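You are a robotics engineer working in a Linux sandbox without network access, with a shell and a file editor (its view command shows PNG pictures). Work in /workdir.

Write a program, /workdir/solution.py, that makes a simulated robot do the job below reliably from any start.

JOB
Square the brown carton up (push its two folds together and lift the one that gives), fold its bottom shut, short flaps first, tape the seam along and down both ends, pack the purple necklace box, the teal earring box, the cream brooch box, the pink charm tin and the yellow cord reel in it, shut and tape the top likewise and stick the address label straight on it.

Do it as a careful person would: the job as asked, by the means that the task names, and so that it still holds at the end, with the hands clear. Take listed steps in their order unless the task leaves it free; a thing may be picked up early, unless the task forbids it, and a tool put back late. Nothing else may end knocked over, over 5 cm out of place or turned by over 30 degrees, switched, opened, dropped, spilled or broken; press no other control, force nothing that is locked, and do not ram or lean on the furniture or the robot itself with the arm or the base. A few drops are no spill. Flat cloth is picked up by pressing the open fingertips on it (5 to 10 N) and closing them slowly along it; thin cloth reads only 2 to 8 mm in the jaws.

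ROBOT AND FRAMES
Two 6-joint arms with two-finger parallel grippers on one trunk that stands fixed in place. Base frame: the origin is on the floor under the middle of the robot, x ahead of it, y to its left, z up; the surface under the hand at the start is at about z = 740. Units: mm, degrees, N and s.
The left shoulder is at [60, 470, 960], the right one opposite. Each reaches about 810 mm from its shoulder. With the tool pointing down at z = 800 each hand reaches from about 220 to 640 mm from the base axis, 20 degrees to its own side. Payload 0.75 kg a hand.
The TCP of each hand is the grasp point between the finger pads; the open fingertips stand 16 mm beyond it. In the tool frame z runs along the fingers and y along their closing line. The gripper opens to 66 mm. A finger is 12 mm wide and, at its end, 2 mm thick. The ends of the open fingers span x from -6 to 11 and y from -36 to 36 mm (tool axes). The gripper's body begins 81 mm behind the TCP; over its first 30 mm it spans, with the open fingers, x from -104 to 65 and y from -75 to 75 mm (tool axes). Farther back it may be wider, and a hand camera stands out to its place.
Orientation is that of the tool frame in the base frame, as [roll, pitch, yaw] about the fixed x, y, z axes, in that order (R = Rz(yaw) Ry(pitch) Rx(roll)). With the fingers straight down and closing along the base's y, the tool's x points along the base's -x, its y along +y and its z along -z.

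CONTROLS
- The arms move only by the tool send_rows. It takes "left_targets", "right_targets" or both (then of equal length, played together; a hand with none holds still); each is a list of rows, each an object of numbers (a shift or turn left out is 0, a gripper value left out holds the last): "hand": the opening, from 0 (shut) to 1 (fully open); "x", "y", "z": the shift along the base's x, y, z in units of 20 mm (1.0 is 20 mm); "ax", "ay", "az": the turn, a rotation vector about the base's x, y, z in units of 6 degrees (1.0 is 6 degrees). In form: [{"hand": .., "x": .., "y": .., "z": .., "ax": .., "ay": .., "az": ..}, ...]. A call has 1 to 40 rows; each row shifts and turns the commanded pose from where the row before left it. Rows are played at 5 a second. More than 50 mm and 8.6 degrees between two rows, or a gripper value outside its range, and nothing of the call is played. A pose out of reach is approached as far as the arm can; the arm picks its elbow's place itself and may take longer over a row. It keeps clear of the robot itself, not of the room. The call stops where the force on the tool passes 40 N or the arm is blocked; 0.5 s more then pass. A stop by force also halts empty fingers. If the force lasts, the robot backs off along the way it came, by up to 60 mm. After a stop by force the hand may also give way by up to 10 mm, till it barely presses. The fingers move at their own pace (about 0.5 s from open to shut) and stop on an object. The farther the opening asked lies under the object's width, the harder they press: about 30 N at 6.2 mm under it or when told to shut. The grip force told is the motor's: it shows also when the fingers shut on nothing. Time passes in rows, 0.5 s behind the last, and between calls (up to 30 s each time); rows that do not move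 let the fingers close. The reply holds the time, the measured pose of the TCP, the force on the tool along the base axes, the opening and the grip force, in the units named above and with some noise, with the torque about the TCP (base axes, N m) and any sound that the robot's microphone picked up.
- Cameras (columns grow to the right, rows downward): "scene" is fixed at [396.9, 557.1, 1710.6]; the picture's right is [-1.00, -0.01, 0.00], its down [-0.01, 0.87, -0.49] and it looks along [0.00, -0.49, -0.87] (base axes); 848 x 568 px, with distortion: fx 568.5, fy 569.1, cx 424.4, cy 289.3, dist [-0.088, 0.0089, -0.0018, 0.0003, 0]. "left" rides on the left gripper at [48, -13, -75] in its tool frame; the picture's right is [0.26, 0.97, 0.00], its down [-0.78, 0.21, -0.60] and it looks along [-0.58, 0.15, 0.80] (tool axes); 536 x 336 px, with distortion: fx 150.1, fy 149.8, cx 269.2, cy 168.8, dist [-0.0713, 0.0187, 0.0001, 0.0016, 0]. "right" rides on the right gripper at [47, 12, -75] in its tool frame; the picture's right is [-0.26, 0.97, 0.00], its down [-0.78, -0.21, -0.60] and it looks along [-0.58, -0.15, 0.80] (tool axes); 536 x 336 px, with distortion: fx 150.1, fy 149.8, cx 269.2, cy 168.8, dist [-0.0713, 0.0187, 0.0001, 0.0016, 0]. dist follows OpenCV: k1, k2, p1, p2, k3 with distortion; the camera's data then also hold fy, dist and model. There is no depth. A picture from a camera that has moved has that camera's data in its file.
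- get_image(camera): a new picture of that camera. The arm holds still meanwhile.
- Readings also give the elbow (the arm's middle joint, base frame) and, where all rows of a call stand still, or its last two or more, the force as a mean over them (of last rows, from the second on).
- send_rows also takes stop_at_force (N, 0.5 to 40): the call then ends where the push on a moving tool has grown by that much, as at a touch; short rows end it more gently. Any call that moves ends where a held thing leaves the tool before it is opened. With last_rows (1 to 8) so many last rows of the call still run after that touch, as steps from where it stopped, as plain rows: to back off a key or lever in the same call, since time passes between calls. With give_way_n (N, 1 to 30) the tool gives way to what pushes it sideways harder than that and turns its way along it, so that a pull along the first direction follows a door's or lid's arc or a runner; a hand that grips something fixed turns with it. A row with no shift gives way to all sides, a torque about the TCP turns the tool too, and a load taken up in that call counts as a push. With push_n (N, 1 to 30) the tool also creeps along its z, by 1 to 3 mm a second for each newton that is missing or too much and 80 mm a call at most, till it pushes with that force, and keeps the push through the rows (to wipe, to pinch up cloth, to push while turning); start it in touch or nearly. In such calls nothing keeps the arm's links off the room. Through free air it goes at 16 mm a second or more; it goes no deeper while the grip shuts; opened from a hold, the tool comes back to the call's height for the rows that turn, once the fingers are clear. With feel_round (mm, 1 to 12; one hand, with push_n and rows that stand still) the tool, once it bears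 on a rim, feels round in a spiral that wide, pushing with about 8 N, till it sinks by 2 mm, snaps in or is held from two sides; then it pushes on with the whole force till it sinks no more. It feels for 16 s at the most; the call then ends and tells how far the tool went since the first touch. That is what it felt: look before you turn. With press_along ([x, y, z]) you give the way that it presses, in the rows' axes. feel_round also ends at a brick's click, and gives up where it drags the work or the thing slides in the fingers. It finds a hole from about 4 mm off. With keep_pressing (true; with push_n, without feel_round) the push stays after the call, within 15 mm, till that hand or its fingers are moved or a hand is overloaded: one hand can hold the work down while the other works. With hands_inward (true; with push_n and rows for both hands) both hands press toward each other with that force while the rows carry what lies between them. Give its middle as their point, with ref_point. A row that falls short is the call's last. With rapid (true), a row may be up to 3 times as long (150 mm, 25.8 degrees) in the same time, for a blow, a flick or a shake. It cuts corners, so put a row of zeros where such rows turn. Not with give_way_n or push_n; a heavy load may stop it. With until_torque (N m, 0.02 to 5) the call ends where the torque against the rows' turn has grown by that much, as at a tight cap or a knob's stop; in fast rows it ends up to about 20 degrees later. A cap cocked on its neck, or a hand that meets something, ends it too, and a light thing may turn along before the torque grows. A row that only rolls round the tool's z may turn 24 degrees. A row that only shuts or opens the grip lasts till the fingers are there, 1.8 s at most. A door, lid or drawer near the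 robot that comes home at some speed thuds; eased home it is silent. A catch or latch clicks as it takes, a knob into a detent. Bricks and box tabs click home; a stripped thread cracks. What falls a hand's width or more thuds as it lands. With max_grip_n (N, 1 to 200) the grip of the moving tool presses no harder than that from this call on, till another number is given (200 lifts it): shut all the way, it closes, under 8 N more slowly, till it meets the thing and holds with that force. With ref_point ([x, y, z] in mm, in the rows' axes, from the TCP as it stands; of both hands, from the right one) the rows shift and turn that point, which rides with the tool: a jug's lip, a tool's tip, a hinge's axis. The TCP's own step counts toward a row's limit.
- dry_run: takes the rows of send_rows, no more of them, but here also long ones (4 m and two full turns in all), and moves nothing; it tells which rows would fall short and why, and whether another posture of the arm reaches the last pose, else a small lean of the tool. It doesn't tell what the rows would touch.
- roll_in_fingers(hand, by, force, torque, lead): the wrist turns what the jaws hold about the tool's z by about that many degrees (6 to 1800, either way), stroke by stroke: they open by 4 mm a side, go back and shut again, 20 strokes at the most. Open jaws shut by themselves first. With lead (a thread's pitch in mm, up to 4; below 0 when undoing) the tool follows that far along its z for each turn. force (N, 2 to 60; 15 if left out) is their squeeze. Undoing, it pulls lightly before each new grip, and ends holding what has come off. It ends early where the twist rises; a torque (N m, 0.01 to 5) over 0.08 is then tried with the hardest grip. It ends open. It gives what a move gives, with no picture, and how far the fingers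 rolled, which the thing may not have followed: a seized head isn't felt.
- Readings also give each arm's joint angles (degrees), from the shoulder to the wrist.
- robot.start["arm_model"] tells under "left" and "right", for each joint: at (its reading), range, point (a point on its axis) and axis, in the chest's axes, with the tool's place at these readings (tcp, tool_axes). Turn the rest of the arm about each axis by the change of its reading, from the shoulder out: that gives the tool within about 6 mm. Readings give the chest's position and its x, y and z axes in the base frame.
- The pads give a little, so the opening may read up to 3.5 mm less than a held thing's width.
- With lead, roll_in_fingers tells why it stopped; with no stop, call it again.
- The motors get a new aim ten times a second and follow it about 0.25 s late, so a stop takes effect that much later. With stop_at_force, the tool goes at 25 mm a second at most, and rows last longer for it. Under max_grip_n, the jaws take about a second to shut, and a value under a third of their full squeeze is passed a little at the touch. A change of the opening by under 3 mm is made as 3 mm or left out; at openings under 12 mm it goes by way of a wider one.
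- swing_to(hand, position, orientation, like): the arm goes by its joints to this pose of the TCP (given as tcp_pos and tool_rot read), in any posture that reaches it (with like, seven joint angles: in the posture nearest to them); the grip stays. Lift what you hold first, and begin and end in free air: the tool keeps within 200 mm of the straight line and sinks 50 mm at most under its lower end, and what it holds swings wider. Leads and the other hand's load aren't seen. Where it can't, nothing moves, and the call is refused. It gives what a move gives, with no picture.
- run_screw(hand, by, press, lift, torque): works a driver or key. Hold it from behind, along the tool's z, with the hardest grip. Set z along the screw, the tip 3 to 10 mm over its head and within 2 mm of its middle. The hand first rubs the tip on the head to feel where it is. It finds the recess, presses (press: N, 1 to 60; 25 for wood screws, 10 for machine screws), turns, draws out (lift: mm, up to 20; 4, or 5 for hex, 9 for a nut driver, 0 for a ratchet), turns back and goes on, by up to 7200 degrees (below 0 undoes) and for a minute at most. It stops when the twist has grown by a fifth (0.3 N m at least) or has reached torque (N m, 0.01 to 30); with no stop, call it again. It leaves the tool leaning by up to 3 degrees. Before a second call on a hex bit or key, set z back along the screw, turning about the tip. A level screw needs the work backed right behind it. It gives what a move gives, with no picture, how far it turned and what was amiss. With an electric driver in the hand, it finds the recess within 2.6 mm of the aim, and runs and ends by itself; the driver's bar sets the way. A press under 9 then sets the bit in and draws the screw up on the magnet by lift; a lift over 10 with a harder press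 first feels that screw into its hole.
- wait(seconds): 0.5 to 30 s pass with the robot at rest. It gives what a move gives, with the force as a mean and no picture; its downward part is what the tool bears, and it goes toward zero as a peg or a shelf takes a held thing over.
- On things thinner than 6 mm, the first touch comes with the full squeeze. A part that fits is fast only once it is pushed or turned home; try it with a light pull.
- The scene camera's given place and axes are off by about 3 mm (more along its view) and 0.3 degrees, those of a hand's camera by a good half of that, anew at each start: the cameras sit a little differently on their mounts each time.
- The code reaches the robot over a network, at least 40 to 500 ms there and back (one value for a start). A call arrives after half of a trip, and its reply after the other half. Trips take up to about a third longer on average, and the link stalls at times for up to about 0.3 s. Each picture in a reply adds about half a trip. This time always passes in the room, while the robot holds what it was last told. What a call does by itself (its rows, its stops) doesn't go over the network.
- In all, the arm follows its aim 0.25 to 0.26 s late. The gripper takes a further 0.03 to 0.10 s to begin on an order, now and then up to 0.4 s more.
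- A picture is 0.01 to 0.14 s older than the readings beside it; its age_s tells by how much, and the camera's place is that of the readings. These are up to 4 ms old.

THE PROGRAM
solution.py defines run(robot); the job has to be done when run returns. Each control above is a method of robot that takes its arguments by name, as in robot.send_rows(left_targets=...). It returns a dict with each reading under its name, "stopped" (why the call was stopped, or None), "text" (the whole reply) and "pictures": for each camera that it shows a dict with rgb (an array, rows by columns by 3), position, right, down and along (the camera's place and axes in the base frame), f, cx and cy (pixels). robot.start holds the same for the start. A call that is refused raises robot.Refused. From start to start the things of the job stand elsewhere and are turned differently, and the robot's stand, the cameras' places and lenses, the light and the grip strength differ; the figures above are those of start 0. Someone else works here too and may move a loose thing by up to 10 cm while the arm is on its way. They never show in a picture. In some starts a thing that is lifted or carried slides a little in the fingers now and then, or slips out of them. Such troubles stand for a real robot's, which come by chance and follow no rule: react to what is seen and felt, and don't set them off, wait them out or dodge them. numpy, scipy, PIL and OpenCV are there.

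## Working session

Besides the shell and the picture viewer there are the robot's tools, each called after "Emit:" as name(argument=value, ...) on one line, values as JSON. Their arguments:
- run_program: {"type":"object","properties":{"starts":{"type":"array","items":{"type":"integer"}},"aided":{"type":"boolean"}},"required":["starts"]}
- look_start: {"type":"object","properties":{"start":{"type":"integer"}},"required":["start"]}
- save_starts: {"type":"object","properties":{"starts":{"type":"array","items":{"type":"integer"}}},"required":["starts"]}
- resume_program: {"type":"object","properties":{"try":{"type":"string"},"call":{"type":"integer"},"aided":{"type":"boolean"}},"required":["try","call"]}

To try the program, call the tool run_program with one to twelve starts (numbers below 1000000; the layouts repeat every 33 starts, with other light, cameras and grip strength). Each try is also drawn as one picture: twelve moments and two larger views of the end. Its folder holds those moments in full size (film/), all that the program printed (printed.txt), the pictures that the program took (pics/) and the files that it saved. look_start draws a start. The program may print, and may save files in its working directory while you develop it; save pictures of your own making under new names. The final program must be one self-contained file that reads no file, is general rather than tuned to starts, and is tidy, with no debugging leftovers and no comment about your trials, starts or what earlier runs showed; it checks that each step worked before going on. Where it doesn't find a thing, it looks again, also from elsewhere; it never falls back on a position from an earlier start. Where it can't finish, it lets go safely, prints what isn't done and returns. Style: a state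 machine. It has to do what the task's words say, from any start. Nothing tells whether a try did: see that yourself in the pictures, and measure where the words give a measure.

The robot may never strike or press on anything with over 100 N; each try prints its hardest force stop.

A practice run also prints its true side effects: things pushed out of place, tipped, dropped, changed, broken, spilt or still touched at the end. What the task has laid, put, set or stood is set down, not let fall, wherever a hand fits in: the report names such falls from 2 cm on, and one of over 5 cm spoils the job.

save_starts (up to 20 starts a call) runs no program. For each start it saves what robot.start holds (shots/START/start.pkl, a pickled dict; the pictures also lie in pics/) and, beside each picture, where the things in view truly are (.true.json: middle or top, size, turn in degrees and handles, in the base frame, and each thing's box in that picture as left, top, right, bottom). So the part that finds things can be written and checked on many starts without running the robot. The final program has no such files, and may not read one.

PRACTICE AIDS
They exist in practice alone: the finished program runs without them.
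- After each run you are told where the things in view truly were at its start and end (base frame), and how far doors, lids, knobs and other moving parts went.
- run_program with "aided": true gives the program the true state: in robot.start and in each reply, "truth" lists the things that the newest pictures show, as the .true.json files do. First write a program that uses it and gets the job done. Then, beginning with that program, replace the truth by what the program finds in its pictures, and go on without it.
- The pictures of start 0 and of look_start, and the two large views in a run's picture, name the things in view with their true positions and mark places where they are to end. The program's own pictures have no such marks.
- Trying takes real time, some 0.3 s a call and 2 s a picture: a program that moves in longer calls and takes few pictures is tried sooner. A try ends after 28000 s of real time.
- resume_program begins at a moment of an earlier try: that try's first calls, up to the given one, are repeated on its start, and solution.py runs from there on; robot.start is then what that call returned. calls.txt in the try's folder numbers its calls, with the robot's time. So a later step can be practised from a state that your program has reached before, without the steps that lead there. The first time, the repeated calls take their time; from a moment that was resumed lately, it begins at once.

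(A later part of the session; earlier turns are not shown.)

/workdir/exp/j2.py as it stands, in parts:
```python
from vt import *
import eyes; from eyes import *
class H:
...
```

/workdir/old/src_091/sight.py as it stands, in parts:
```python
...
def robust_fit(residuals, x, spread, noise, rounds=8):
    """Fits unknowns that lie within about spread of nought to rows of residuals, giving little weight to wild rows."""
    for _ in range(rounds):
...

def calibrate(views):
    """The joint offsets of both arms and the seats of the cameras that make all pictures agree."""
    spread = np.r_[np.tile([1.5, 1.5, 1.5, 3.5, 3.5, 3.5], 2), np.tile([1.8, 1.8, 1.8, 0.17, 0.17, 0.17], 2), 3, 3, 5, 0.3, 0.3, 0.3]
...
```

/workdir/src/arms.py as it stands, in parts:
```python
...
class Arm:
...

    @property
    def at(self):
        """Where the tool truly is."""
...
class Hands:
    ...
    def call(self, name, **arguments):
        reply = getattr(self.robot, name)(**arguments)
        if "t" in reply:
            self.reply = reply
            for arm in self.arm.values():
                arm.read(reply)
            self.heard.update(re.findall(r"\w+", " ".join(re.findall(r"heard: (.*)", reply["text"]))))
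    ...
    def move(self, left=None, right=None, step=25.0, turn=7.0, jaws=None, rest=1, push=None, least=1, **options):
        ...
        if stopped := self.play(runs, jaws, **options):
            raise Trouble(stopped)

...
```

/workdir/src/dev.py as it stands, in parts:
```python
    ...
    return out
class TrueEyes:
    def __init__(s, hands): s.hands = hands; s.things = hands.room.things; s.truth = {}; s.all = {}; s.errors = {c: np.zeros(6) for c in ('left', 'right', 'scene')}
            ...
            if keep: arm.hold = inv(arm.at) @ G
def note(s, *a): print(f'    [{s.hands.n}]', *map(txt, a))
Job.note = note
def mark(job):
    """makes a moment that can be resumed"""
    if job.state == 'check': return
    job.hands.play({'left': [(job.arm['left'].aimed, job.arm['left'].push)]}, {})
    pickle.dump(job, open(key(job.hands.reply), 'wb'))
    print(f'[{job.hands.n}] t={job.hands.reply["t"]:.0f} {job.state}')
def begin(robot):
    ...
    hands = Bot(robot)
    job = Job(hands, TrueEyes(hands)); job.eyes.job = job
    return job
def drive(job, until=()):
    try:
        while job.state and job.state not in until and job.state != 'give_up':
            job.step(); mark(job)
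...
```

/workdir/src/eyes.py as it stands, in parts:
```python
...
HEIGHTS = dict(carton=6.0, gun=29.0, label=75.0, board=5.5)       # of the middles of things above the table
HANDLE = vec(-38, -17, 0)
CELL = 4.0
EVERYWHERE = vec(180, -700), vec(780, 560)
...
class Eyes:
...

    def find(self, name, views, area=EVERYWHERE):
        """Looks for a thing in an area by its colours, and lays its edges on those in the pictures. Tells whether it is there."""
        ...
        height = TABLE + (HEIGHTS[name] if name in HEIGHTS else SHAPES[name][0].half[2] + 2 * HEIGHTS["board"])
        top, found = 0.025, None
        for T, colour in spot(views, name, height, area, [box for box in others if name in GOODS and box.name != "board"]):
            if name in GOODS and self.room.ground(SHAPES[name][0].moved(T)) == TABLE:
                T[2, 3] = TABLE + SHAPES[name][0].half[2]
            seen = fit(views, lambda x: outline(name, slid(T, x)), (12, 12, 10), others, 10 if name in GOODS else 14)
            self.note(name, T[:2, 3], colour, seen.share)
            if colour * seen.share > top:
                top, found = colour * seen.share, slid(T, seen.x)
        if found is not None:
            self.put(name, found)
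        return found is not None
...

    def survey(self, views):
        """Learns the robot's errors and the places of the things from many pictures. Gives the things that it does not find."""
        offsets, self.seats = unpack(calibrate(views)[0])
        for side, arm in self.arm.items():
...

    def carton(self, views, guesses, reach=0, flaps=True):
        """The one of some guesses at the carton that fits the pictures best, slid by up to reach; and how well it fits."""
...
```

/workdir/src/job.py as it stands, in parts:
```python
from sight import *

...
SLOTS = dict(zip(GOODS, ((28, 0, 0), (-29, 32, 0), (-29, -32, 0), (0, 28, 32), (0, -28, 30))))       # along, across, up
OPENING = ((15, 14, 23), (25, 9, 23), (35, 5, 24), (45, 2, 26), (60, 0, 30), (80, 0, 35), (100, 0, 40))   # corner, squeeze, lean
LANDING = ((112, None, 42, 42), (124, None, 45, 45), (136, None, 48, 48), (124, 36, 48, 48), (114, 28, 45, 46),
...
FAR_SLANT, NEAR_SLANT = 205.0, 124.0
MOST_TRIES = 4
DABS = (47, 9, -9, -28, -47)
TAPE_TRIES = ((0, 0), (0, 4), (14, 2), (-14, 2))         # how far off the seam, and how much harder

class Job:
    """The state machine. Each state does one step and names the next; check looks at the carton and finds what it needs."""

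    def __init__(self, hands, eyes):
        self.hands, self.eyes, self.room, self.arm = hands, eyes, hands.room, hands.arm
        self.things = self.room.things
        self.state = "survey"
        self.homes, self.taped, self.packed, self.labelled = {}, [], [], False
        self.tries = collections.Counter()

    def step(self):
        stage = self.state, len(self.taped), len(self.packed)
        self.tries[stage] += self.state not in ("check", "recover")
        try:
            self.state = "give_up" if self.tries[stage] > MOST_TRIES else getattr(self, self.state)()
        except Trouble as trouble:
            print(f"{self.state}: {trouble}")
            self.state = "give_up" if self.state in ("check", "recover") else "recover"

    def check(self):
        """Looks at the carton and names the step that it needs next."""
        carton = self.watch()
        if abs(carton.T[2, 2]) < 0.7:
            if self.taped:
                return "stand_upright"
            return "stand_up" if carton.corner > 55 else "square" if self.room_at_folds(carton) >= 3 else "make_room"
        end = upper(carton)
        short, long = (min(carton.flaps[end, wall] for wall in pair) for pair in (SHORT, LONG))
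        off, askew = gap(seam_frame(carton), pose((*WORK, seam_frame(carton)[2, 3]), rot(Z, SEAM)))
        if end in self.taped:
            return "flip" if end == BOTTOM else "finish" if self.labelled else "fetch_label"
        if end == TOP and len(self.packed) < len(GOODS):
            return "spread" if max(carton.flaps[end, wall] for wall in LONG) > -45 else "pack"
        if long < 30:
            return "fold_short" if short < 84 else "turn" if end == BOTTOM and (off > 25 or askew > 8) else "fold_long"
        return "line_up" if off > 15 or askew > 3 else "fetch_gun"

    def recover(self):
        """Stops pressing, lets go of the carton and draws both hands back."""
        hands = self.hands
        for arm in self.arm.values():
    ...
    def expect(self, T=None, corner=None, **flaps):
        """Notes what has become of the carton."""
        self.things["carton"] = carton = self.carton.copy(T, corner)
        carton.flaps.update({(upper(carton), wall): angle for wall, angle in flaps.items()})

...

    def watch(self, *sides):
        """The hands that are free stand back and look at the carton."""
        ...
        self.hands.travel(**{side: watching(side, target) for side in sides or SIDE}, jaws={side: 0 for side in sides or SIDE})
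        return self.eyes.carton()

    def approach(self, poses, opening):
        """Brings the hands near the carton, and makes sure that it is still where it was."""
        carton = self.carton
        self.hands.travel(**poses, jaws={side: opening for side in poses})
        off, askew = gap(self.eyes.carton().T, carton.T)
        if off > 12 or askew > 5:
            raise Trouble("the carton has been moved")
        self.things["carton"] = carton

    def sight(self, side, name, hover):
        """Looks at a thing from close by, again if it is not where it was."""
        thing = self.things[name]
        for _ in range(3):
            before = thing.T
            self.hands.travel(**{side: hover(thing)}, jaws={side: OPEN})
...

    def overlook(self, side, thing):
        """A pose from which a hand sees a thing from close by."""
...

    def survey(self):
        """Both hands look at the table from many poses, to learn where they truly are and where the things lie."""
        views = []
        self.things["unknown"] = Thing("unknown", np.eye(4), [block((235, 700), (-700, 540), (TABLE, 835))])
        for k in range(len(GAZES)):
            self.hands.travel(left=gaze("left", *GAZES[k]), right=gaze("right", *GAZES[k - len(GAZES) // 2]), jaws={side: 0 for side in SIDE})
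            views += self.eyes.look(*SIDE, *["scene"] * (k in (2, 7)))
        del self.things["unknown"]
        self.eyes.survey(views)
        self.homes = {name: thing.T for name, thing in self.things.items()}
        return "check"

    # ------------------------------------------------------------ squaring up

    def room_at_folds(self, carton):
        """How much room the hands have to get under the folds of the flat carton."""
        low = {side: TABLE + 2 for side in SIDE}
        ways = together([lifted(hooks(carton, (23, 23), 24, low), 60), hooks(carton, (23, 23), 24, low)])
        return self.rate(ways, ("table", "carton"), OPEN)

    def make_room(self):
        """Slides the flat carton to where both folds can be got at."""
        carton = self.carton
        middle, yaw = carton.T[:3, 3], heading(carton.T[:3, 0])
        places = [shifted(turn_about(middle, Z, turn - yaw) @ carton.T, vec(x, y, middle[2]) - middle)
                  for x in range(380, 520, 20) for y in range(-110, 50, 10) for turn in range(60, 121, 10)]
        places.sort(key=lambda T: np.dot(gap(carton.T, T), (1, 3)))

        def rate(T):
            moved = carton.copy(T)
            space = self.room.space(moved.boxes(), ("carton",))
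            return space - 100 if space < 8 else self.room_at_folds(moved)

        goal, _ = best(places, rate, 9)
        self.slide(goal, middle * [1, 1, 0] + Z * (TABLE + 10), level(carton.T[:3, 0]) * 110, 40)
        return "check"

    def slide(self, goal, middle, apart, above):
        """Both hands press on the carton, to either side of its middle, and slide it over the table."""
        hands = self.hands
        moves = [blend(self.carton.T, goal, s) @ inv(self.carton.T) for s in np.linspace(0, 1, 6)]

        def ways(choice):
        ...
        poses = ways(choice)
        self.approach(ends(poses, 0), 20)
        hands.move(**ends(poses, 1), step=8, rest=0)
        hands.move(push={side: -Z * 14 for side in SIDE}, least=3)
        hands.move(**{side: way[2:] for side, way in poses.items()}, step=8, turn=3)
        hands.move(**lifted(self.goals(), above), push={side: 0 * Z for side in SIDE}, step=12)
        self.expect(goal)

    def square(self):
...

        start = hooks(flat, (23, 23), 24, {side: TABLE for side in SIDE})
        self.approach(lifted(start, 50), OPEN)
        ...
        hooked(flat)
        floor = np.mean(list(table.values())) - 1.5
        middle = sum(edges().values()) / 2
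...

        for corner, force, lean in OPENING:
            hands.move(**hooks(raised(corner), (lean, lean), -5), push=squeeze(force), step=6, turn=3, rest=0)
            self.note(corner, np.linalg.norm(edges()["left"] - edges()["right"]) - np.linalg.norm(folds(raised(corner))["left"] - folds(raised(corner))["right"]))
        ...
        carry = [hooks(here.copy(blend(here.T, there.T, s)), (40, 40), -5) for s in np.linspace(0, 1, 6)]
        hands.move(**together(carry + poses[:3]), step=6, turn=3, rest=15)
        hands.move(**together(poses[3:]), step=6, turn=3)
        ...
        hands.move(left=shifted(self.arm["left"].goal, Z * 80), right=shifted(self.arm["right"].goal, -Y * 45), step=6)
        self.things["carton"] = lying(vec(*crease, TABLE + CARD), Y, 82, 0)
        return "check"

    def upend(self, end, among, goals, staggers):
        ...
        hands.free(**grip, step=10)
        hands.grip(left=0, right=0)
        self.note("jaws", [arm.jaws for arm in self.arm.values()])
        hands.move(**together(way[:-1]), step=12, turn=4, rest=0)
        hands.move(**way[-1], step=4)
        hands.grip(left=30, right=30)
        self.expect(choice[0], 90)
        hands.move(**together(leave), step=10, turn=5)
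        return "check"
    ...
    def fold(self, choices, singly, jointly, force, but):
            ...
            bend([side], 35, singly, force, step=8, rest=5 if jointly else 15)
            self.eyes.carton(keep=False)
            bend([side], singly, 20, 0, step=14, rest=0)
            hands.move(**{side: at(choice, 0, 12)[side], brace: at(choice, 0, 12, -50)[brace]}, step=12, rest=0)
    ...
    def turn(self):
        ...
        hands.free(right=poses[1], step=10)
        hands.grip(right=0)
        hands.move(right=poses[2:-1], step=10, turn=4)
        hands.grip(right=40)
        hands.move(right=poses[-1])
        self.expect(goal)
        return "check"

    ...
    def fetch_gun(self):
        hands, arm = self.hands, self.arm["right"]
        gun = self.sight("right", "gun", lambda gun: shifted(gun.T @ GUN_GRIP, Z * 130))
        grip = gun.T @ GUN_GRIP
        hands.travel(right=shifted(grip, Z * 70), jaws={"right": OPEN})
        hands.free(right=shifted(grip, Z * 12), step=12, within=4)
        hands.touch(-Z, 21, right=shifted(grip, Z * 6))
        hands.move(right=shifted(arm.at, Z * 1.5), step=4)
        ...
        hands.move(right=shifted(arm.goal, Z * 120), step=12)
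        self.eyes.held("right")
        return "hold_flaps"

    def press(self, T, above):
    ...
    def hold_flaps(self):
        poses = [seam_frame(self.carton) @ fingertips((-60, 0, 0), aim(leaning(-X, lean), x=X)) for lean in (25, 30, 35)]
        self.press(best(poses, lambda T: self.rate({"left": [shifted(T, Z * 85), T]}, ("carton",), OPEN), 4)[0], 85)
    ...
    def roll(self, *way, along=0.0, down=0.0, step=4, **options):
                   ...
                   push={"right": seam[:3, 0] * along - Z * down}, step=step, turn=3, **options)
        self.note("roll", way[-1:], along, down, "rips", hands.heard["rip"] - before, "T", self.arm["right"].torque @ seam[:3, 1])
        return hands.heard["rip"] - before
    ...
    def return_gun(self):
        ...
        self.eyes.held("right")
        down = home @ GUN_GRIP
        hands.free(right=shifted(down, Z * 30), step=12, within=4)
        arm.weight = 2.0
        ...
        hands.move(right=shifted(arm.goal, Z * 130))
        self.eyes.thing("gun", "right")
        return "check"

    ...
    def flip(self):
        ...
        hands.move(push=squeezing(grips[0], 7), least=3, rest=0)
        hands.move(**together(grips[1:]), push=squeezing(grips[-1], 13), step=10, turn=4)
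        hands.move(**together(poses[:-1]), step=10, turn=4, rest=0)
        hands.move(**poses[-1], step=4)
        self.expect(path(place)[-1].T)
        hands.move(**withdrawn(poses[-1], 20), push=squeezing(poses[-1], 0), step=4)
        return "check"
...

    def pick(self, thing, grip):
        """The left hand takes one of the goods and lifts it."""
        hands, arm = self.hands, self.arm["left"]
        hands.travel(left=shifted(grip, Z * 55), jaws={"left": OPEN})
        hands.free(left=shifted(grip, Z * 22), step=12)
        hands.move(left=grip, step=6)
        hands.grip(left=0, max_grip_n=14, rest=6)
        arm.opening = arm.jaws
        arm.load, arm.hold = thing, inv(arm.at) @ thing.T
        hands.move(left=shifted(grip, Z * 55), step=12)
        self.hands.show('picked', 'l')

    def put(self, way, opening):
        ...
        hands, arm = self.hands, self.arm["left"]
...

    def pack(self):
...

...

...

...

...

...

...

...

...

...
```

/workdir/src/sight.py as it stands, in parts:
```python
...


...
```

View /workdir/v/m.png

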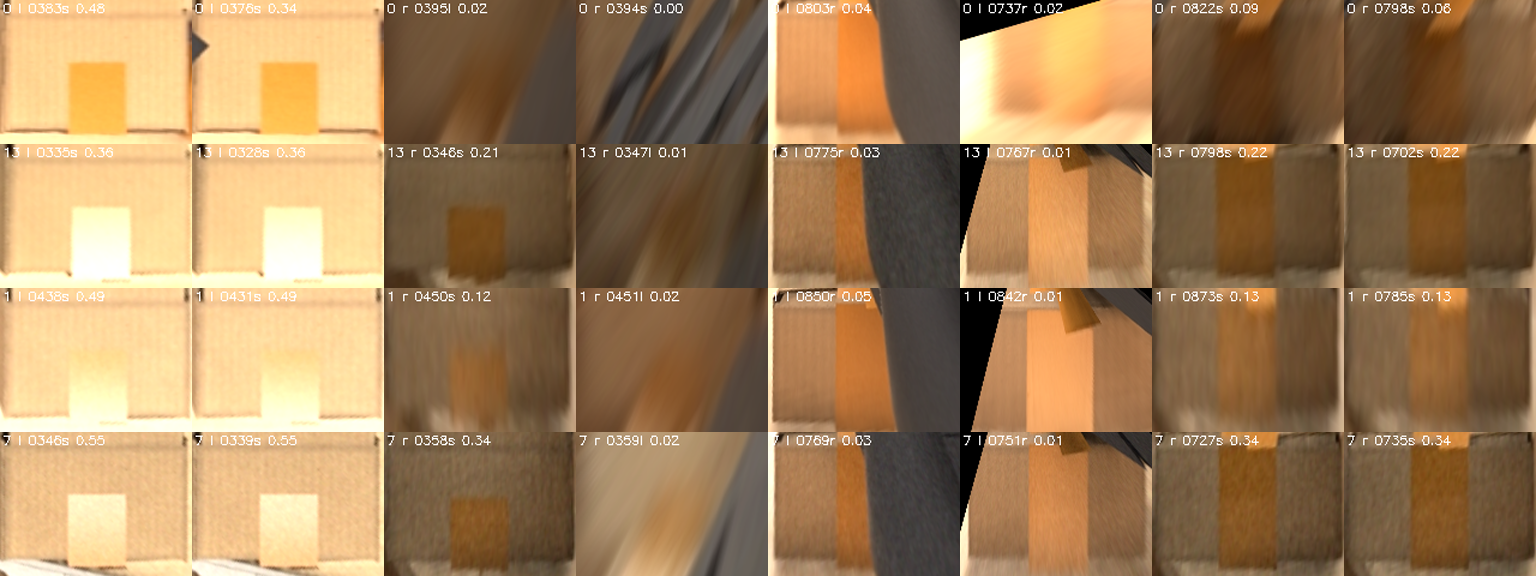

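```bash
cd /workdir
for s in 0 1; do grep -A40 "fetch_label$" runs/091_start$s/log.txt | cut -c1-150 | grep -v "^\[" | cut -c5- | head -17; done; cd exp; cat > j9.py <<'E'
from j2 import *
ims=[]
for run in ('0','1'):
    V=views('091_start'+run,'*r_fetch_label')+views('091_start'+run,'*r_lay_label')
    for k in (1,3,4,7): ims.append(V[k].rgb[:260,90:470])
sheet(ims,4,1)
E
python3 j9.py
```

```text
[737] (45, -25, -1) 15.1
[744] label 0,0,0 yaw 0 tilt 0 z -1,1 tip -41,10,0 j 45.6 {}
[748] label 1,1,7 yaw 2 tilt 8 z 0,13 tip -40,10,1 j 7.8 {}
[752] label -18,-2,54 yaw -2 tilt 55 z 8,101 tip -40,12,91 j 0.3 {}
[753] -1.0,-0.0,0.0,0.0,0.0,-1.0,0.0,26.0,0.0,0.0,1.0,0.0,0.0,0.0,0.0,1.0 9.5
[758] label 55,4,62 yaw -2 tilt 51 z 18,106 tip 22,8,96 j 0.0 {}
[762] label 32,4,52 yaw -2 tilt 51 z 9,96 tip -0,8,85 j 0.0 {}
[768] label 20,5,43 yaw -2 tilt 48 z -0,86 tip -14,9,75 j 0.0 {}
[773] label 16,7,35 yaw -2 tilt 37 z -0,70 tip -25,10,60 j 0.0 {}
[777] label 12,6,27 yaw -2 tilt 26 z -0,53 tip -33,9,43 j 0.0 {}
[781] label 8,6,19 yaw -2 tilt 16 z -0,38 tip -39,9,27 j 0.0 {}
[787] label 7,5,11 yaw -2 tilt 1 z -0,22 tip -42,9,13 j 0.7 {}
[788] (0, 22, 1) 16.0
[795] label 7,5,11 yaw -2 tilt 1 z -0,22 tip -43,9,13 j 0.7 {}
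[799] label 4,8,6 yaw -3 tilt 0 z -0,12 tip -43,15,8 j 15.6 {}
[803] label 3,8,1 yaw -3 tilt 0 z -0,2 tip -103,15,59 j 15.6 {}
[823] label 2,8,1 yaw -3 tilt 0 z -0,2 tip -79,226,247 j 15.6 {}
[786] (45, -25, -1) 15.1
[792] label 0,0,0 yaw 0 tilt 0 z -1,1 tip -40,10,0 j 45.8 {}
[796] label 0,0,2 yaw 0 tilt 0 z 0,4 tip -41,9,1 j 8.3 {}
[800] label -19,-0,47 yaw -1 tilt 56 z 1,93 tip -42,9,89 j 0.1 {}
[801] -1.0,-0.0,0.0,0.0,0.0,-1.0,0.0,26.0,0.0,0.0,1.0,0.0,0.0,0.0,0.0,1.0 9.6
[807] label 60,13,52 yaw 0 tilt 51 z 9,95 tip 22,11,94 j 0.1 {}
[811] label 39,11,43 yaw 0 tilt 51 z 1,85 tip 1,9,85 j 0.1 {}
[815] label 31,12,38 yaw 0 tilt 42 z -0,75 tip -12,9,74 j 0.1 {}
[819] label 25,12,31 yaw 0 tilt 32 z -0,61 tip -23,10,60 j 0.1 {}
[823] label 19,13,23 yaw 0 tilt 23 z -0,46 tip -32,10,45 j 0.1 {}
[828] label 13,12,15 yaw 0 tilt 5 z -0,30 tip -39,9,28 j 0.1 {}
[834] label 12,13,6 yaw 1 tilt 1 z -0,12 tip -43,10,13 j 1.8 {}
[835] (0, 22, 1) 15.5
[842] label 13,14,6 yaw 0 tilt 0 z -0,12 tip -43,10,12 j 1.8 {}
[846] label 13,14,4 yaw 0 tilt 0 z -0,8 tip -38,14,11 j 15.7 {}
[850] label 12,13,1 yaw 0 tilt 0 z -0,1 tip -97,15,58 j 15.9 {}
[870] label 9,14,1 yaw 0 tilt 0 z -0,1 tip -72,225,247 j 15.9 {}
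```

View /workdir/v/m.png

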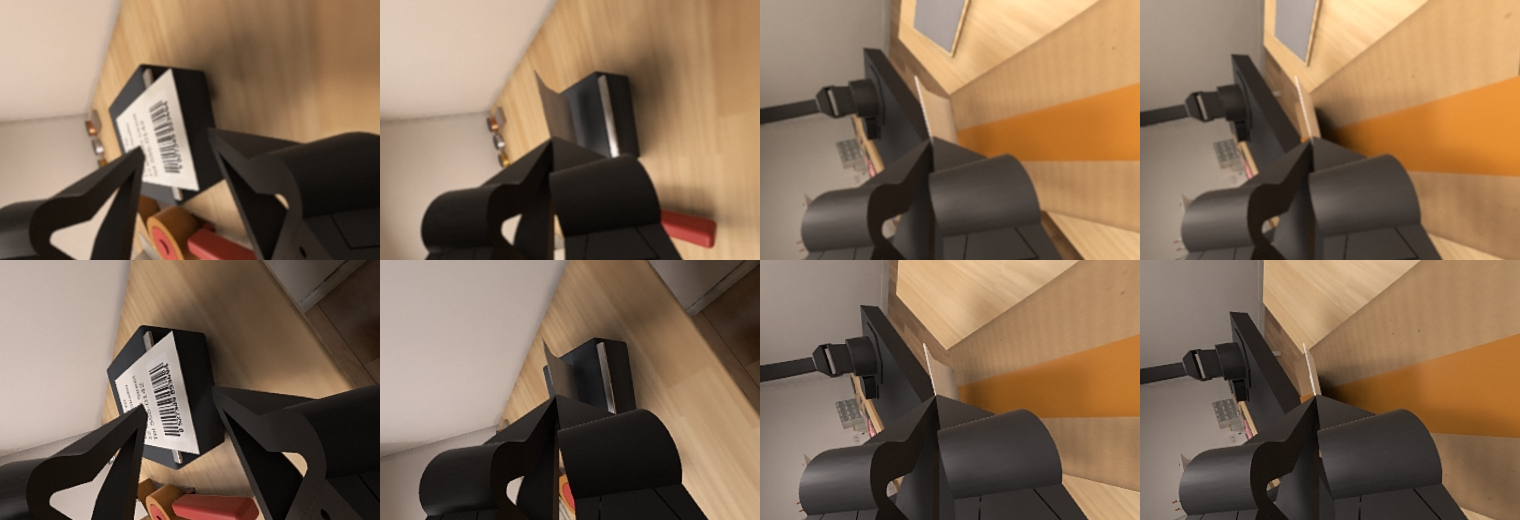

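```bash
cd /workdir; grep -B7 -A3 "STOP" runs/091_start1/log.txt | cut -c1-170 | head -30; grep -h "roll" runs/091_start0/log.txt | cut -c5-100 | head -24; grep -h STOP runs/091_*/log.txt | cut -c1-100
```

```text
    [265] roll ((22, 11.5, 163.42),) 0.0 10 rips 1 T 0.2
    [267] roll ((-100.0, 11.5, 150.0),) 0.0 10 rips 7 T -0.2
[268] t=569 tape_near_end
    [269] roll ((-100.0, 15, 138),) 0.0 0.0 rips 0 T 0.5
    [273]  gun off -1,-1,-0 -2,0,-0 roller -105,-1,13 slant 139 axis 0,1 j=22
    [274] roll ((-129.0, 8, 124.0),) 0.0 0.0 rips 0 T 0.6
    [275] roll ((-130.0, -6, 124.0),) 0.0 0.0 rips 0 T 0.4
    [276] STOP stopped in row 4 (right hand): the force on the tool passed its limit at 40 N (the reading
tape_near_end: stopped in row 4 (right hand): the force on the tool passed its limit at 40 N (the readings are from after the stop); the commanded pose is now the measure
[277] t=584 recover
[281] t=590 return_gun
[266]  gun off -3,5,1 2,-3,-3 roller 364,-129,-6 slant 96 axis 2,57 j=22
[281]  gun off 1,1,0 4,2,4 roller 159,-3,36 slant 189 axis -1,-1 j=22
[282] roll ((150.0, -38, 205.0),) 0.0 0.0 rips 0 T -0.0
[283] roll ((125.0, -38, 205.0),) -17 0.0 rips 1 T -0.7
[284]  gun off 1,-1,6 -1,3,0 roller 127,0,-57 slant 197 axis 3,1 j=23
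[285] roll ((125.0, -10, 205.0),) -17 0.0 rips 1 T -0.8
[286] roll ((125.0, 2, 205.0),) -17 0.0 rips 1 T -0.9
[287]  gun off -5,-4,6 -2,5,1 roller 129,-11,-15 slant 196 axis 10,2 j=23
[288] roll ((115.0, 10, 205.0),) 0.0 0.0 rips 0 T 0.1
[292]  gun off -5,-5,5 -1,4,2 roller 128,-19,-7 slant 200 axis 7,3 j=22
[293] roll ((104.0, 16, 175),) 0.0 0.0 rips 0 T 0.3
[295] roll ((104.0, 16, 172.0),) 0.0 0.0 rips 0 T 0.3
[296] roll ((104.0, 11.5, 172.0),) 0.0 10 rips 1 T 0.1
[297] roll ((22, 11.5, 163.42),) 0.0 10 rips 4 T 0.1
[306]  gun off 2,-0,-1 -3,1,0 roller 22,-4,11 slant 164 axis -2,-0 j=22
[307] roll ((22, 16, 163.42),) 0.0 0.0 rips 0 T -0.1
[308] roll ((22, 11.5, 163.42),) 0.0 10 rips 0 T -0.1
[310] roll ((-100.0, 11.5, 150.0),) 0.0 10 rips 6 T -0.2
[312] roll ((-100.0, 15, 138),) 0.0 0.0 rips 1 T 0.4
[316]  gun off 1,0,-1 0,1,0 roller -105,1,13 slant 140 axis -1,-1 j=22
[317] roll ((-129.0, 8, 124.0),) 0.0 0.0 rips 0 T 0.6
[318] roll ((-130.0, -6, 124.0),) 0.0 0.0 rips 0 T 0.3
[319] roll ((-125.0, -6, 124.0),) 13 0.0 rips 0 T 0.7
[320]  gun off 5,-3,-7 2,-6,3 roller -129,-2,-29 slant 132 axis -8,-3 j=22
    [276] STOP stopped in row 4 (right hand): the force on the tool passed its limit at 40 N (the re
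```

```bash
cd /workdir/src; python3 - <<'E'
s=open('eyes.py').read()
a=s.index("    def carton(self, views")
s=s[:a]+'''    def thing(self, name, *cameras):
        """Looks for a thing where it was, then round about, then everywhere. Tells whether it is found."""
        views = self.look(*cameras)
        return self.find(name, views, self.around(name, 20), 0.04) or self.find(name, views, self.around(name, 130)) or self.find(name, views)

    def nearest(self, views, guesses, reach):
        """The one of some guesses at the carton that fits the pictures best when it is slid by up to reach."""
        others = self.others("carton")
        starts = [guess.copy(shifted(guess.T, (x, y, 0))) for guess in guesses
                  for x, y in itertools.product(range(-reach, reach + 1, 40), repeat=2) if math.hypot(x, y) <= reach + 10]
        fits = [fit(views, lambda x: stance(start, x).boxes(), (25, 25, 12), others, 18) for start in starts]
        return max(((seen, stance(start, seen.x)) for seen, start in zip(fits, starts)), key=lambda pair: pair[0].score)[1]

    def carton(self, views, guesses, flaps):
        """The carton as some pictures show it, with or without its upper flaps measured; None if they don't show it."""
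        others, top, found = self.others("carton"), 0.12, None
        for reach in (0, 120):
            carton, spread = self.nearest(views, guesses, reach), (5, 5, 2, 10)
            if flaps and carton.stands():
                carton, spread = read_flaps(views, carton, others), spread + (6, 6, 6, 6)
            seen = fit(views, lambda x: stance(carton, x).boxes(), spread, others, 12, 0 if carton.stands() else 1)
            if seen.share > top:
                top, found = seen.share, stance(carton, seen.x)
            if top > (0.22 if carton.stands() else 0.19) and gap(found.T, guesses[0].T)[0] < 14:
                break
        self.note("carton", found, top, reach)
        return found

    def held(self, side):
        """Measures how a thing sits in a hand, where it may swing or slide. Tells whether it is seen there."""
        arm = self.arm[side]
        views, was = self.look("scene", side), arm.at @ arm.hold
        pivot = pose(arm.at[:3, 3], was[:3, :3])

        def placed(x):
            return pivot @ nudge(x) @ inv(pivot) @ was

        name = arm.load.name
        others = self.others() + arm.load.boxes(was)[len(OUTLINES[name]):]
        for wide in (1, 2):
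            seen = fit(views, lambda x: outline(name, placed(x)), wide * vec(6, 4, 5, 6, 8, 12), others, 6, 6)
            self.note("held", name, placed(seen.x), seen.x, seen.share)
            if seen.share > 0.17:
                arm.hold = inv(arm.at) @ placed(seen.x)
                return True
        return False

    def shows(self, views, P, tint):
        """Whether some points have a tint, as far as the pictures show them."""
        like, weights = likeness(views, P, tint)
        self.note("shows", like @ weights / weights.sum(), weights.mean())
        return like @ weights > 0.25 * weights.sum()

    def label_on(self, views, T):
        """The pose of the label if it lies flat near a pose, else None."""
        seen = fit(views, lambda x: outline("label", slid(T, x)), (30, 25, 15), (), 10, 4)
        P = apply(slid(T, seen.x), [(x, y, 0) for x in range(-20, 51, 10) for y in range(-30, 31, 10)])
        self.note("label", slid(T, seen.x), seen.share)
        return slid(T, seen.x) if seen.share > 0.15 and self.shows(views, P, WHITE) else None

    def tape_on(self, views, carton):
        """Whether a strip of another colour than the card runs all along the carton's seam."""
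        P = apply(seam_frame(carton), np.stack(np.meshgrid(np.linspace(-95, 95, 11), (-45, -10, 10, 45), 0), -1)[:, :, 0])
        contrasts = []
        for view in views:
            uv = view.project(P)
            tints = view.sample(view.log, uv) @ TINTING
            contrasts.append(np.linalg.norm(tints[[1, 2]] - tints[[0, 3]], axis=-1).min(0) * view.sees(uv).all(0))
        self.note("tape", np.max(contrasts, 0) * 10)
        return np.mean(np.max(contrasts, 0) > 0.12) > 0.8
'''
s=s.replace("def find(self, name, views, area=EVERYWHERE):","def find(self, name, views, area=EVERYWHERE, least=0.025):").replace("top, found = 0.025, None","top, found = least, None")
s=s.replace("HANDLE = vec(-38, -17, 0)\n","")
s=s.replace("""            self.note(name, T[:2, 3], colour, seen.share)
            if colour * seen.share > top:
                top, found = colour * seen.share, slid(T, seen.x)
""","""            if colour * seen.share > top:
                top, found = colour * seen.share, slid(T, seen.x)
        self.note("find", name, found, top)
""")
s=s.replace("unpack(calibrate(views)[0])","unpack(calibrate(views))")
open('eyes.py','w').write(s)

s=open('sight.py').read()
s=s.replace('''giving little weight to wild rows.
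    Also tells how firmly the rows hold the unknowns."""''','''giving little weight to wild rows."""''').replace("    return x, weighted.T @ J\n","    return x\n")
s=s.replace("errors, stiffness = robust_fit","errors = robust_fit").replace("return errors, stiffness","return errors").replace("that make all pictures agree, and how firmly they are known.","that make all pictures agree.")
open('sight.py','w').write(s)

s=open('arms.py').read()
s=s.replace("""        reply = getattr(self.robot, name)(**arguments)
""","""        try:
            reply = getattr(self.robot, name)(**arguments)
        except self.robot.Refused as refusal:
            raise Trouble(str(refusal)) from refusal
""")
s=s.replace("            raise Trouble(stopped)","            raise Trouble(stopped.partition(\" (the\")[0])")
open('arms.py','w').write(s)

s=open('job.py').read()
def sub(start,end,new):
    global s
    a=s.index(start); b=s.index(end,a) if end else len(s); s=s[:a]+new+s[b:]
s=s.replace("from sight import *","from eyes import *")
s=s.replace("MOST_TRIES = 4\n","""UNKNOWN = [block((235, 700), (-700, 540), (TABLE, 835)), block((0, 400), (-330, 250), (-100, 0), pose((665, 0, TABLE), rot(Y, -50)))]
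MOST_TRIES = 5
""")
sub("class Job:","    @property\n    def carton",'''class Job:
    """The state machine. Each state does one step and names the next; check looks at the carton and finds what it needs."""

    def __init__(self, hands, eyes):
        self.hands, self.eyes, self.room, self.arm = hands, eyes, hands.room, hands.arm
        self.things = self.room.things
        self.state, self.tries = "survey", collections.Counter()
        self.guesses = []                # how else the carton may lie, if the last step went wrong
        self.taped, self.doubted, self.packed = [], [], []
        self.homes = {}                  # where things were taken from
        self.aside = 0.0                 # how far off the seam the gun is led
        self.stowing = self.pinched = self.label_place = None
        self.labelled = False

    def step(self):
        stage = self.state, len(self.taped), len(self.packed)
        self.tries[stage] += 1
        most = MOST_TRIES * (10 if self.state in ("check", "recover") else 1)
        try:
            self.state = "give_up" if self.tries[stage] > most else getattr(self, self.state)()
        except (Trouble, np.linalg.LinAlgError) as trouble:
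            print(f"{self.state}: {trouble}")
            self.state = {"give_up": "finish", "finish": None, "survey": "survey"}.get(self.state, "recover")

    def check(self):
        """Looks at the carton and names the step that it needs next."""
        views = self.watch()
        carton = self.carton
        if not carton.stands():
            return "stand_upright" if self.taped else "stand_up" if carton.corner > 55 else "make_room"
        end = upper(carton)
        if end in self.taped and end not in self.doubted and not self.label_place is not None and not self.eyes.tape_on(views, carton):
            self.taped.remove(end)
            self.doubted.append(end)
        if end in self.taped:
            if end == BOTTOM:
                return "flip"
            if self.label_place is not None:
                self.label_place = self.eyes.label_on(views, self.label_place)
            return "fetch_label" if self.label_place is None else "finish" if self.labelled else "smooth_label"
        short, long = (sorted(carton.flaps[end, wall] for wall in pair) for pair in (SHORT, LONG))
        off, askew = gap(seam_frame(carton), pose((*WORK, seam_frame(carton)[2, 3]), rot(Z, SEAM)))
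        if end == TOP and len(self.packed) < len(GOODS):
            return "spread" if long[1] > -45 else "take_goods"
        if long[1] < 25:
            return "fold_short" if short[0] < 84 else "turn" if end == BOTTOM and (off > 25 or askew > 8) else "fold_long"
        return "fold_long" if long[0] < 25 else "line_up" if off > 15 or askew > 3 else "fetch_gun"

    def recover(self):
        """Stops pressing, lets go of the carton, draws both hands back and goes on with what they still hold."""
        hands = self.hands
        for side, arm in self.arm.items():
            if arm.load and arm.jaws < 12:
                arm.load.T, arm.load, arm.weight = arm.load.T, None, 0.0
            if not arm.load and arm.squeeze > 5 and not (side == "right" and self.pinched):
                hands.grip(**{side: min(arm.jaws + 25, OPEN)}, max_grip_n=200)
        hands.move(push={side: 0 * Z for side in SIDE}, least=3)
        for side, arm in self.arm.items():
            for _ in range(2):
                ways = [shifted(arm.goal, way * 35) for way in (unit(Z - arm.goal[:3, 2] + 1e-6), Z, -arm.goal[:3, 2], Y * SIDE[side])]
                way, room = best(ways, lambda T: self.rate({side: [T]}), 5)
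                if room > -100:
                    hands.move(**{side: way}, step=8)
        self.see()
        return "return_gun" if self.arm["right"].load else "stow_goods" if self.arm["left"].load else "lay_label" if self.pinched else "check"

    def give_up(self):
        """Puts back what the hands hold."""
        if self.arm["right"].load:
            self.return_gun()
        if self.arm["left"].load:
            self.set_down(self.homes[self.arm["left"].load.name])
        return "finish"

    def finish(self):
        """Says what is not done, and leaves the hands open and clear."""
        undone = ["taping the bottom"] * (BOTTOM not in self.taped) + [f"packing the {name}" for name in GOODS if name not in self.packed]
        undone += ["taping the top"] * (TOP not in self.taped) + ["sticking the label on"] * (not self.labelled)
        print("Not done: " + ", ".join(undone) + "." if undone else "The carton is packed, taped and labelled.")
        self.hands.travel(**PARK, jaws={side: OPEN for side in SIDE if not self.arm[side].load})
        return None

''')
s=s.replace("and not self.label_place is not None and","and self.label_place is None and").replace("arm.load.T, arm.load, arm.weight = arm.load.T, None, 0.0","arm.load, arm.weight = None, 0.0")
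s=s.replace('''        self.things["carton"] = carton = self.carton.copy(T, corner)
''','''        self.guesses += [self.carton] * (T is not None)
        self.things["carton"] = carton = self.carton.copy(T, corner)
''')
sub("    def watch(self","    def overlook",'''    def see(self):
        """Looks at the carton from where the hands are. Gives the pictures if they show it."""
        views = self.eyes.look("scene", *SIDE)
        carton = self.eyes.carton(views, [self.carton] + self.guesses, upper(self.carton) not in self.taped)
        if carton:
            self.things["carton"] = carton
        return carton and views

    def watch(self):
        """Both hands stand back and look at the carton, from elsewhere if they don't see it."""
        middle = self.carton.T[:3, 3] * [1, 1, 0] + Z * min(self.carton.T[2, 3] + 30, 860)
        for target in (middle, vec(400, -20, 840), vec(460, -20, 800)):
            poses = {side: watching(side, target) for side in SIDE}
            if self.rate(together([poses])) > 0:
                self.hands.travel(**poses, jaws={side: 0 for side in SIDE})
                if views := self.see():
                    self.guesses = []
                    return views
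        if not self.taped and self.eyes.find("carton", self.eyes.look("scene", *SIDE)):
            raise Trouble("the carton lies flat in another place")
        raise Trouble("the carton is not to be seen")

    def approach(self, poses, opening):
        """Brings the hands near the carton, and makes sure that it is still where it was."""
        self.hands.travel(**poses, jaws={side: opening for side in poses})
        carton = self.eyes.carton(self.eyes.look("scene", *SIDE), [self.carton], False) or self.carton
        off, askew = gap(carton.T, self.carton.T)
        if off > 12 or askew > 5:
            self.things["carton"] = carton
            raise Trouble("the carton has been moved")

    def sight(self, side, name, hover):
        """Looks at a thing from close by, again if it is not where it was, and with both hands from afar if it is gone."""
        thing = self.things[name]
        for _ in range(3):
            before = thing.T
            self.hands.travel(**{side: hover(thing)}, jaws={side: OPEN})
            if self.eyes.thing(name, "scene", side):
                if np.linalg.norm(before[:3, 3] - thing.T[:3, 3]) < 20:
                    return thing
                continue
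            self.hands.travel(**{side: gaze(side, *GAZES[0]), other(side): PARK[other(side)]}, jaws={side: 0})
            self.eyes.thing(name, "scene", *SIDE)
        raise Trouble(f"the {name} is not to be found")

    def still_there(self, side, thing):
        """Makes sure, just before a hand closes in, that a thing lies where it was seen."""
        before = thing.T
        if self.eyes.thing(thing.name, "scene", side) and np.linalg.norm(before[:3, 3] - thing.T[:3, 3]) > 7:
            raise Trouble(f"the {thing.name} has been moved")
        thing.T = before

    def seize(self, width, *sides, **options):
        """Shuts the jaws, and makes sure that they hold something of a width."""
        self.hands.grip(**{side: 0 for side in sides}, **options)
        self.note("jaws", [self.arm[side].jaws for side in sides])
        if not all(max(width - 6, 1) < self.arm[side].jaws < width + 4 for side in sides):
            raise Trouble("the jaws have missed")

''')
sub("    def survey(self","    # ------------------------------------------------------------ squaring",'''    def survey(self):
        """Both hands look at the table from many poses, to learn where they truly are and where the things lie."""
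        views, again = [], self.tries["survey", 0, 0] - 1
        self.things.clear()
        self.things["unknown"] = Thing("unknown", np.eye(4), UNKNOWN)
        for k in range(len(GAZES)):
            poses = {side: shifted(gaze(side, *GAZES[k - late]), Z * 12 * again) for side, late in zip(SIDE, (0, len(GAZES) // 2))}
            self.hands.travel(**poses, jaws={side: 0 for side in SIDE})
            views += self.eyes.look(*SIDE, *["scene"] * (k in (2, 7)))
        del self.things["unknown"]
        if missing := self.eyes.survey(views):
            raise Trouble("not found: " + ", ".join(missing))
        return "check"

''')
sub("    def room_at_folds","    def slide(",'''    def room_at_folds(self, carton):
        """How much room the hands have to get under the folds of the lying carton."""
        poses = hooks(carton, (23, 23), SLACK, {side: p[2] - 2 for side, p in folds(carton).items()})
        return self.rate(together([lifted(poses, 60), poses]), ("table", "carton"), OPEN)

    def make_room(self):
        """Slides the flat carton to where both folds can be got at, unless they can be where it lies."""
        carton, room = self.carton, self.room_at_folds(self.carton)
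        if room >= 3 or carton.corner > 12 or self.tries["make_room", 0, 0] > 3 + self.tries["square", 0, 0]:
            return "square"
        middle, yaw = carton.T[:3, 3], heading(carton.T[:3, 0])
        places = [shifted(turn_about(middle, Z, turn - yaw) @ carton.T, vec(x, y, middle[2]) - middle)
                  for x in range(380, 520, 20) for y in range(-110, 50, 10) for turn in range(60, 121, 10)]
        places.sort(key=lambda T: np.dot(gap(carton.T, T), (1, 3)))

        def rate(T):
            moved = carton.copy(T)
            space = self.room.space(moved.boxes(), ("carton",))
            return space - 100 if space < 8 else self.room_at_folds(moved)

        goal, most = best(places, rate, 9)
        self.note("room", room, most, goal[:2, 3], heading(goal[:3, 0]))
        if most < room + 3:
            return "square"
        self.slide(goal, middle * [1, 1, 0] + Z * (TABLE + 10), level(carton.T[:3, 0]) * 110, 40)
        return "check"

''')
s=s.replace("OPENING = (","SLACK = 20.0                     # how much wider than the folds the fingertips come down\nOPENING = (")
s=s.replace('''        most = MOST_TRIES * (10 if self.state in ("check", "recover") else 1)''','''        most = MOST_TRIES * (6 if self.state in ("check", "recover", "make_room") else 1)''')
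s=s.replace('''        self.approach(ends(poses, 0), 20)
        hands.move(**ends(poses, 1), step=8, rest=0)''','''        self.approach(ends(poses, 0), 20)
        self.expect(goal)
        hands.move(**ends(poses, 1), step=8, rest=0)''').replace('''push={side: 0 * Z for side in SIDE}, step=12)
        self.expect(goal)
''','''push={side: 0 * Z for side in SIDE}, step=12)
''')
sub("        start = hooks(flat, (23, 23), 24","        floor = np.mean",'''        ajar = flat.corner > 8
        rise = {"left": 0.0, "right": WIDTH * sind(flat.corner) * ajar}
        start = hooks(flat, (23, 23), SLACK, {side: TABLE + rise[side] for side in SIDE})
        self.approach(lifted(start, 50), OPEN)
        hands.free(**lifted(start, 18), step=12)
        hands.touch(-Z, 20, **lifted({"left": start["left"]} if ajar else start, 8))
        table = {side: edges()["left" if ajar else side][2] for side in SIDE}
        if max(table.values()) > TABLE + 9:
            raise Trouble("a hand has come down on something")
        heights = {"left": table["left"] - 1, "right": table["right"] + max(3.5, rise["right"] - 3)}
        hands.move(right=hooks(flat, (23, 23), SLACK, heights)["right"], step=4)
        for _ in range(4):
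            off = {side: 0.6 * (heights[side] - p[2]) for side, p in edges().items()}
            hands.move(**{side: shifted(T, inward[side] * SLACK / 8 + Z * off[side]) for side, T in self.goals().items()}, step=3, rest=2)
            self.note(edges())
        hands.move(push=squeeze(5 if ajar else 12, 3), least=4)
        self.note(edges())
        toward = -level(flat.T[:3, 2])
        for force in () if ajar else (16, 20, 24):
            hands.move(left=shifted(self.arm["left"].goal, toward * 3), right=shifted(self.arm["right"].goal, toward * 3 + Z * 5),
                       push=squeeze(force, 3), least=4)
        self.note("pinched", table, edges())
        hooked(flat)
        self.guesses += [lying(apply(flat.T, (-LENGTH / 2 + WIDTH * cosd(flat.corner) / 2, 0, 0)), along, corner, 0) for corner in (2, 20, 40)]
''')
s=s.replace("        for corner, force, lean in OPENING:\n","        for corner, force, lean in [step for step in OPENING if step[0] > flat.corner]:\n")
s=s.replace('''        hands.move(**together(carry + poses[:3]), step=6''','''        self.guesses += [lying(vec(*crease, TABLE + CARD), Y, corner, 0) for corner in (20, 45, 65, 120)]
        self.things["carton"] = lying(vec(*crease, TABLE + CARD), Y, 85, 0)
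        hands.move(**together(carry + poses[:3]), step=6''').replace('''        self.things["carton"] = lying(vec(*crease, TABLE + CARD), Y, 82, 0)\n''','')
s=s.replace('''        hands.grip(left=0, right=0)
        self.note("jaws", [arm.jaws for arm in self.arm.values()])
''','''        self.seize(CARD, *SIDE)
        self.expect(choice[0], 90)
''').replace('''        hands.grip(left=30, right=30)
        self.expect(choice[0], 90)
''','''        hands.grip(left=30, right=30)
''')
s=s.replace("            self.eyes.carton(keep=False)\n","").replace("        self.eyes.carton(keep=False)\n","")
s=s.replace('''        hands.grip(right=0)
        hands.move(right=poses[2:-1], step=10, turn=4)''','''        self.seize(CARD, "right")
        self.guesses += [carton.copy(blend(carton.T, goal, s)) for s in (0.33, 0.67)]
        self.expect(goal)
        hands.move(right=poses[2:-1], step=10, turn=4)''').replace('''        hands.move(right=poses[-1])
        self.expect(goal)
''','''        hands.move(right=poses[-1])
''')
# taping
s=s.replace('''        hands.travel(right=shifted(grip, Z * 70), jaws={"right": OPEN})
''','''        hands.travel(right=shifted(grip, Z * 70), jaws={"right": OPEN})
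        self.still_there("right", gun)
''').replace('''        hands.grip(right=0)
        arm.load, arm.hold = gun, inv(arm.at) @ gun.T
''','''        self.seize(24, "right")
        self.homes.setdefault("gun", gun.T)
        arm.load, arm.hold = gun, inv(arm.at) @ gun.T
''').replace('''        self.eyes.held("right")
        return "hold_flaps"''','''        if not self.eyes.held("right"):
            raise Trouble("the gun does not sit right in the hand")
        return "hold_flaps"''')
s=s.replace('''        poses = [seam_frame(self.carton) @ fingertips((-60''','''        """The left hand presses both long flaps shut."""
        poses = [seam_frame(self.carton) @ fingertips((-60''').replace('''        self.eyes.carton()
        self.aside = 0.0
''','''        seam = seam_frame(self.carton)
        self.things["carton"] = self.eyes.carton(self.eyes.look("scene", *SIDE), [self.carton], False) or self.carton
        if gap(seam, seam_frame(self.carton))[0] > 15:
            raise Trouble("the carton has been moved")
        self.aside = 0.0
''')
import re
s=re.sub(r' *self.eyes.held\("right", \("scene",\), keep=False\)\n','',s)
s=s.replace('''"T", self.arm["right"].torque @ seam[:3, 1])''','''"F", np.linalg.norm(self.arm["right"].force))''')
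s=s.replace('''        hands, arm = self.hands, self.arm["right"]
        gun = self.sight(''','''        """The right hand takes the tape gun by its handle, close to the roll."""
        hands, arm = self.hands, self.arm["right"]
        gun = self.sight(''')
s=s.replace('''        hands, arm = self.hands, self.arm["right"]
        home = self.homes["gun"]''','''        """Lays the gun down where it was taken from."""
        hands, arm = self.hands, self.arm["right"]
        home = self.homes["gun"]''').replace('''        self.eyes.held("right")
        down = home @ GUN_GRIP
''','''        self.eyes.held("right")
        down = shifted(home @ GUN_GRIP, (home @ GUN_GRIP @ (inv(GUN_GRIP) - arm.hold))[:3, 3] * [0, 0, 0])
''').replace('''        down = shifted(home @ GUN_GRIP, (home @ GUN_GRIP @ (inv(GUN_GRIP) - arm.hold))[:3, 3] * [0, 0, 0])
''','''        down = home @ GUN_GRIP
''').replace('''        self.eyes.thing("gun", "right")
''','''        if self.eyes.thing("gun", "scene", "right") and np.dot(gap(self.things["gun"].T, home), (1, 2)) < 40:
            del self.homes["gun"]
''')
s=s.replace('''        hands.move(**together(grips[1:]), push=squeezing(grips[-1], 13), step=10, turn=4)
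''','''        self.guesses += turning[2::2]
        self.expect(path(place)[-1].T)
        hands.move(**together(grips[1:]), push=squeezing(grips[-1], 13), step=10, turn=4)
''').replace('''        self.expect(path(place)[-1].T)
        hands.move(**withdrawn(poses[-1], 20)''','''        hands.move(**withdrawn(poses[-1], 20)''')
sub("    def pick(self","    def room_to_take",'''    def pick(self, thing, grip):
        """The left hand takes one of the goods and lifts it."""
        hands, arm = self.hands, self.arm["left"]
        hands.travel(left=shifted(grip, Z * 55), jaws={"left": OPEN})
        self.still_there("left", thing)
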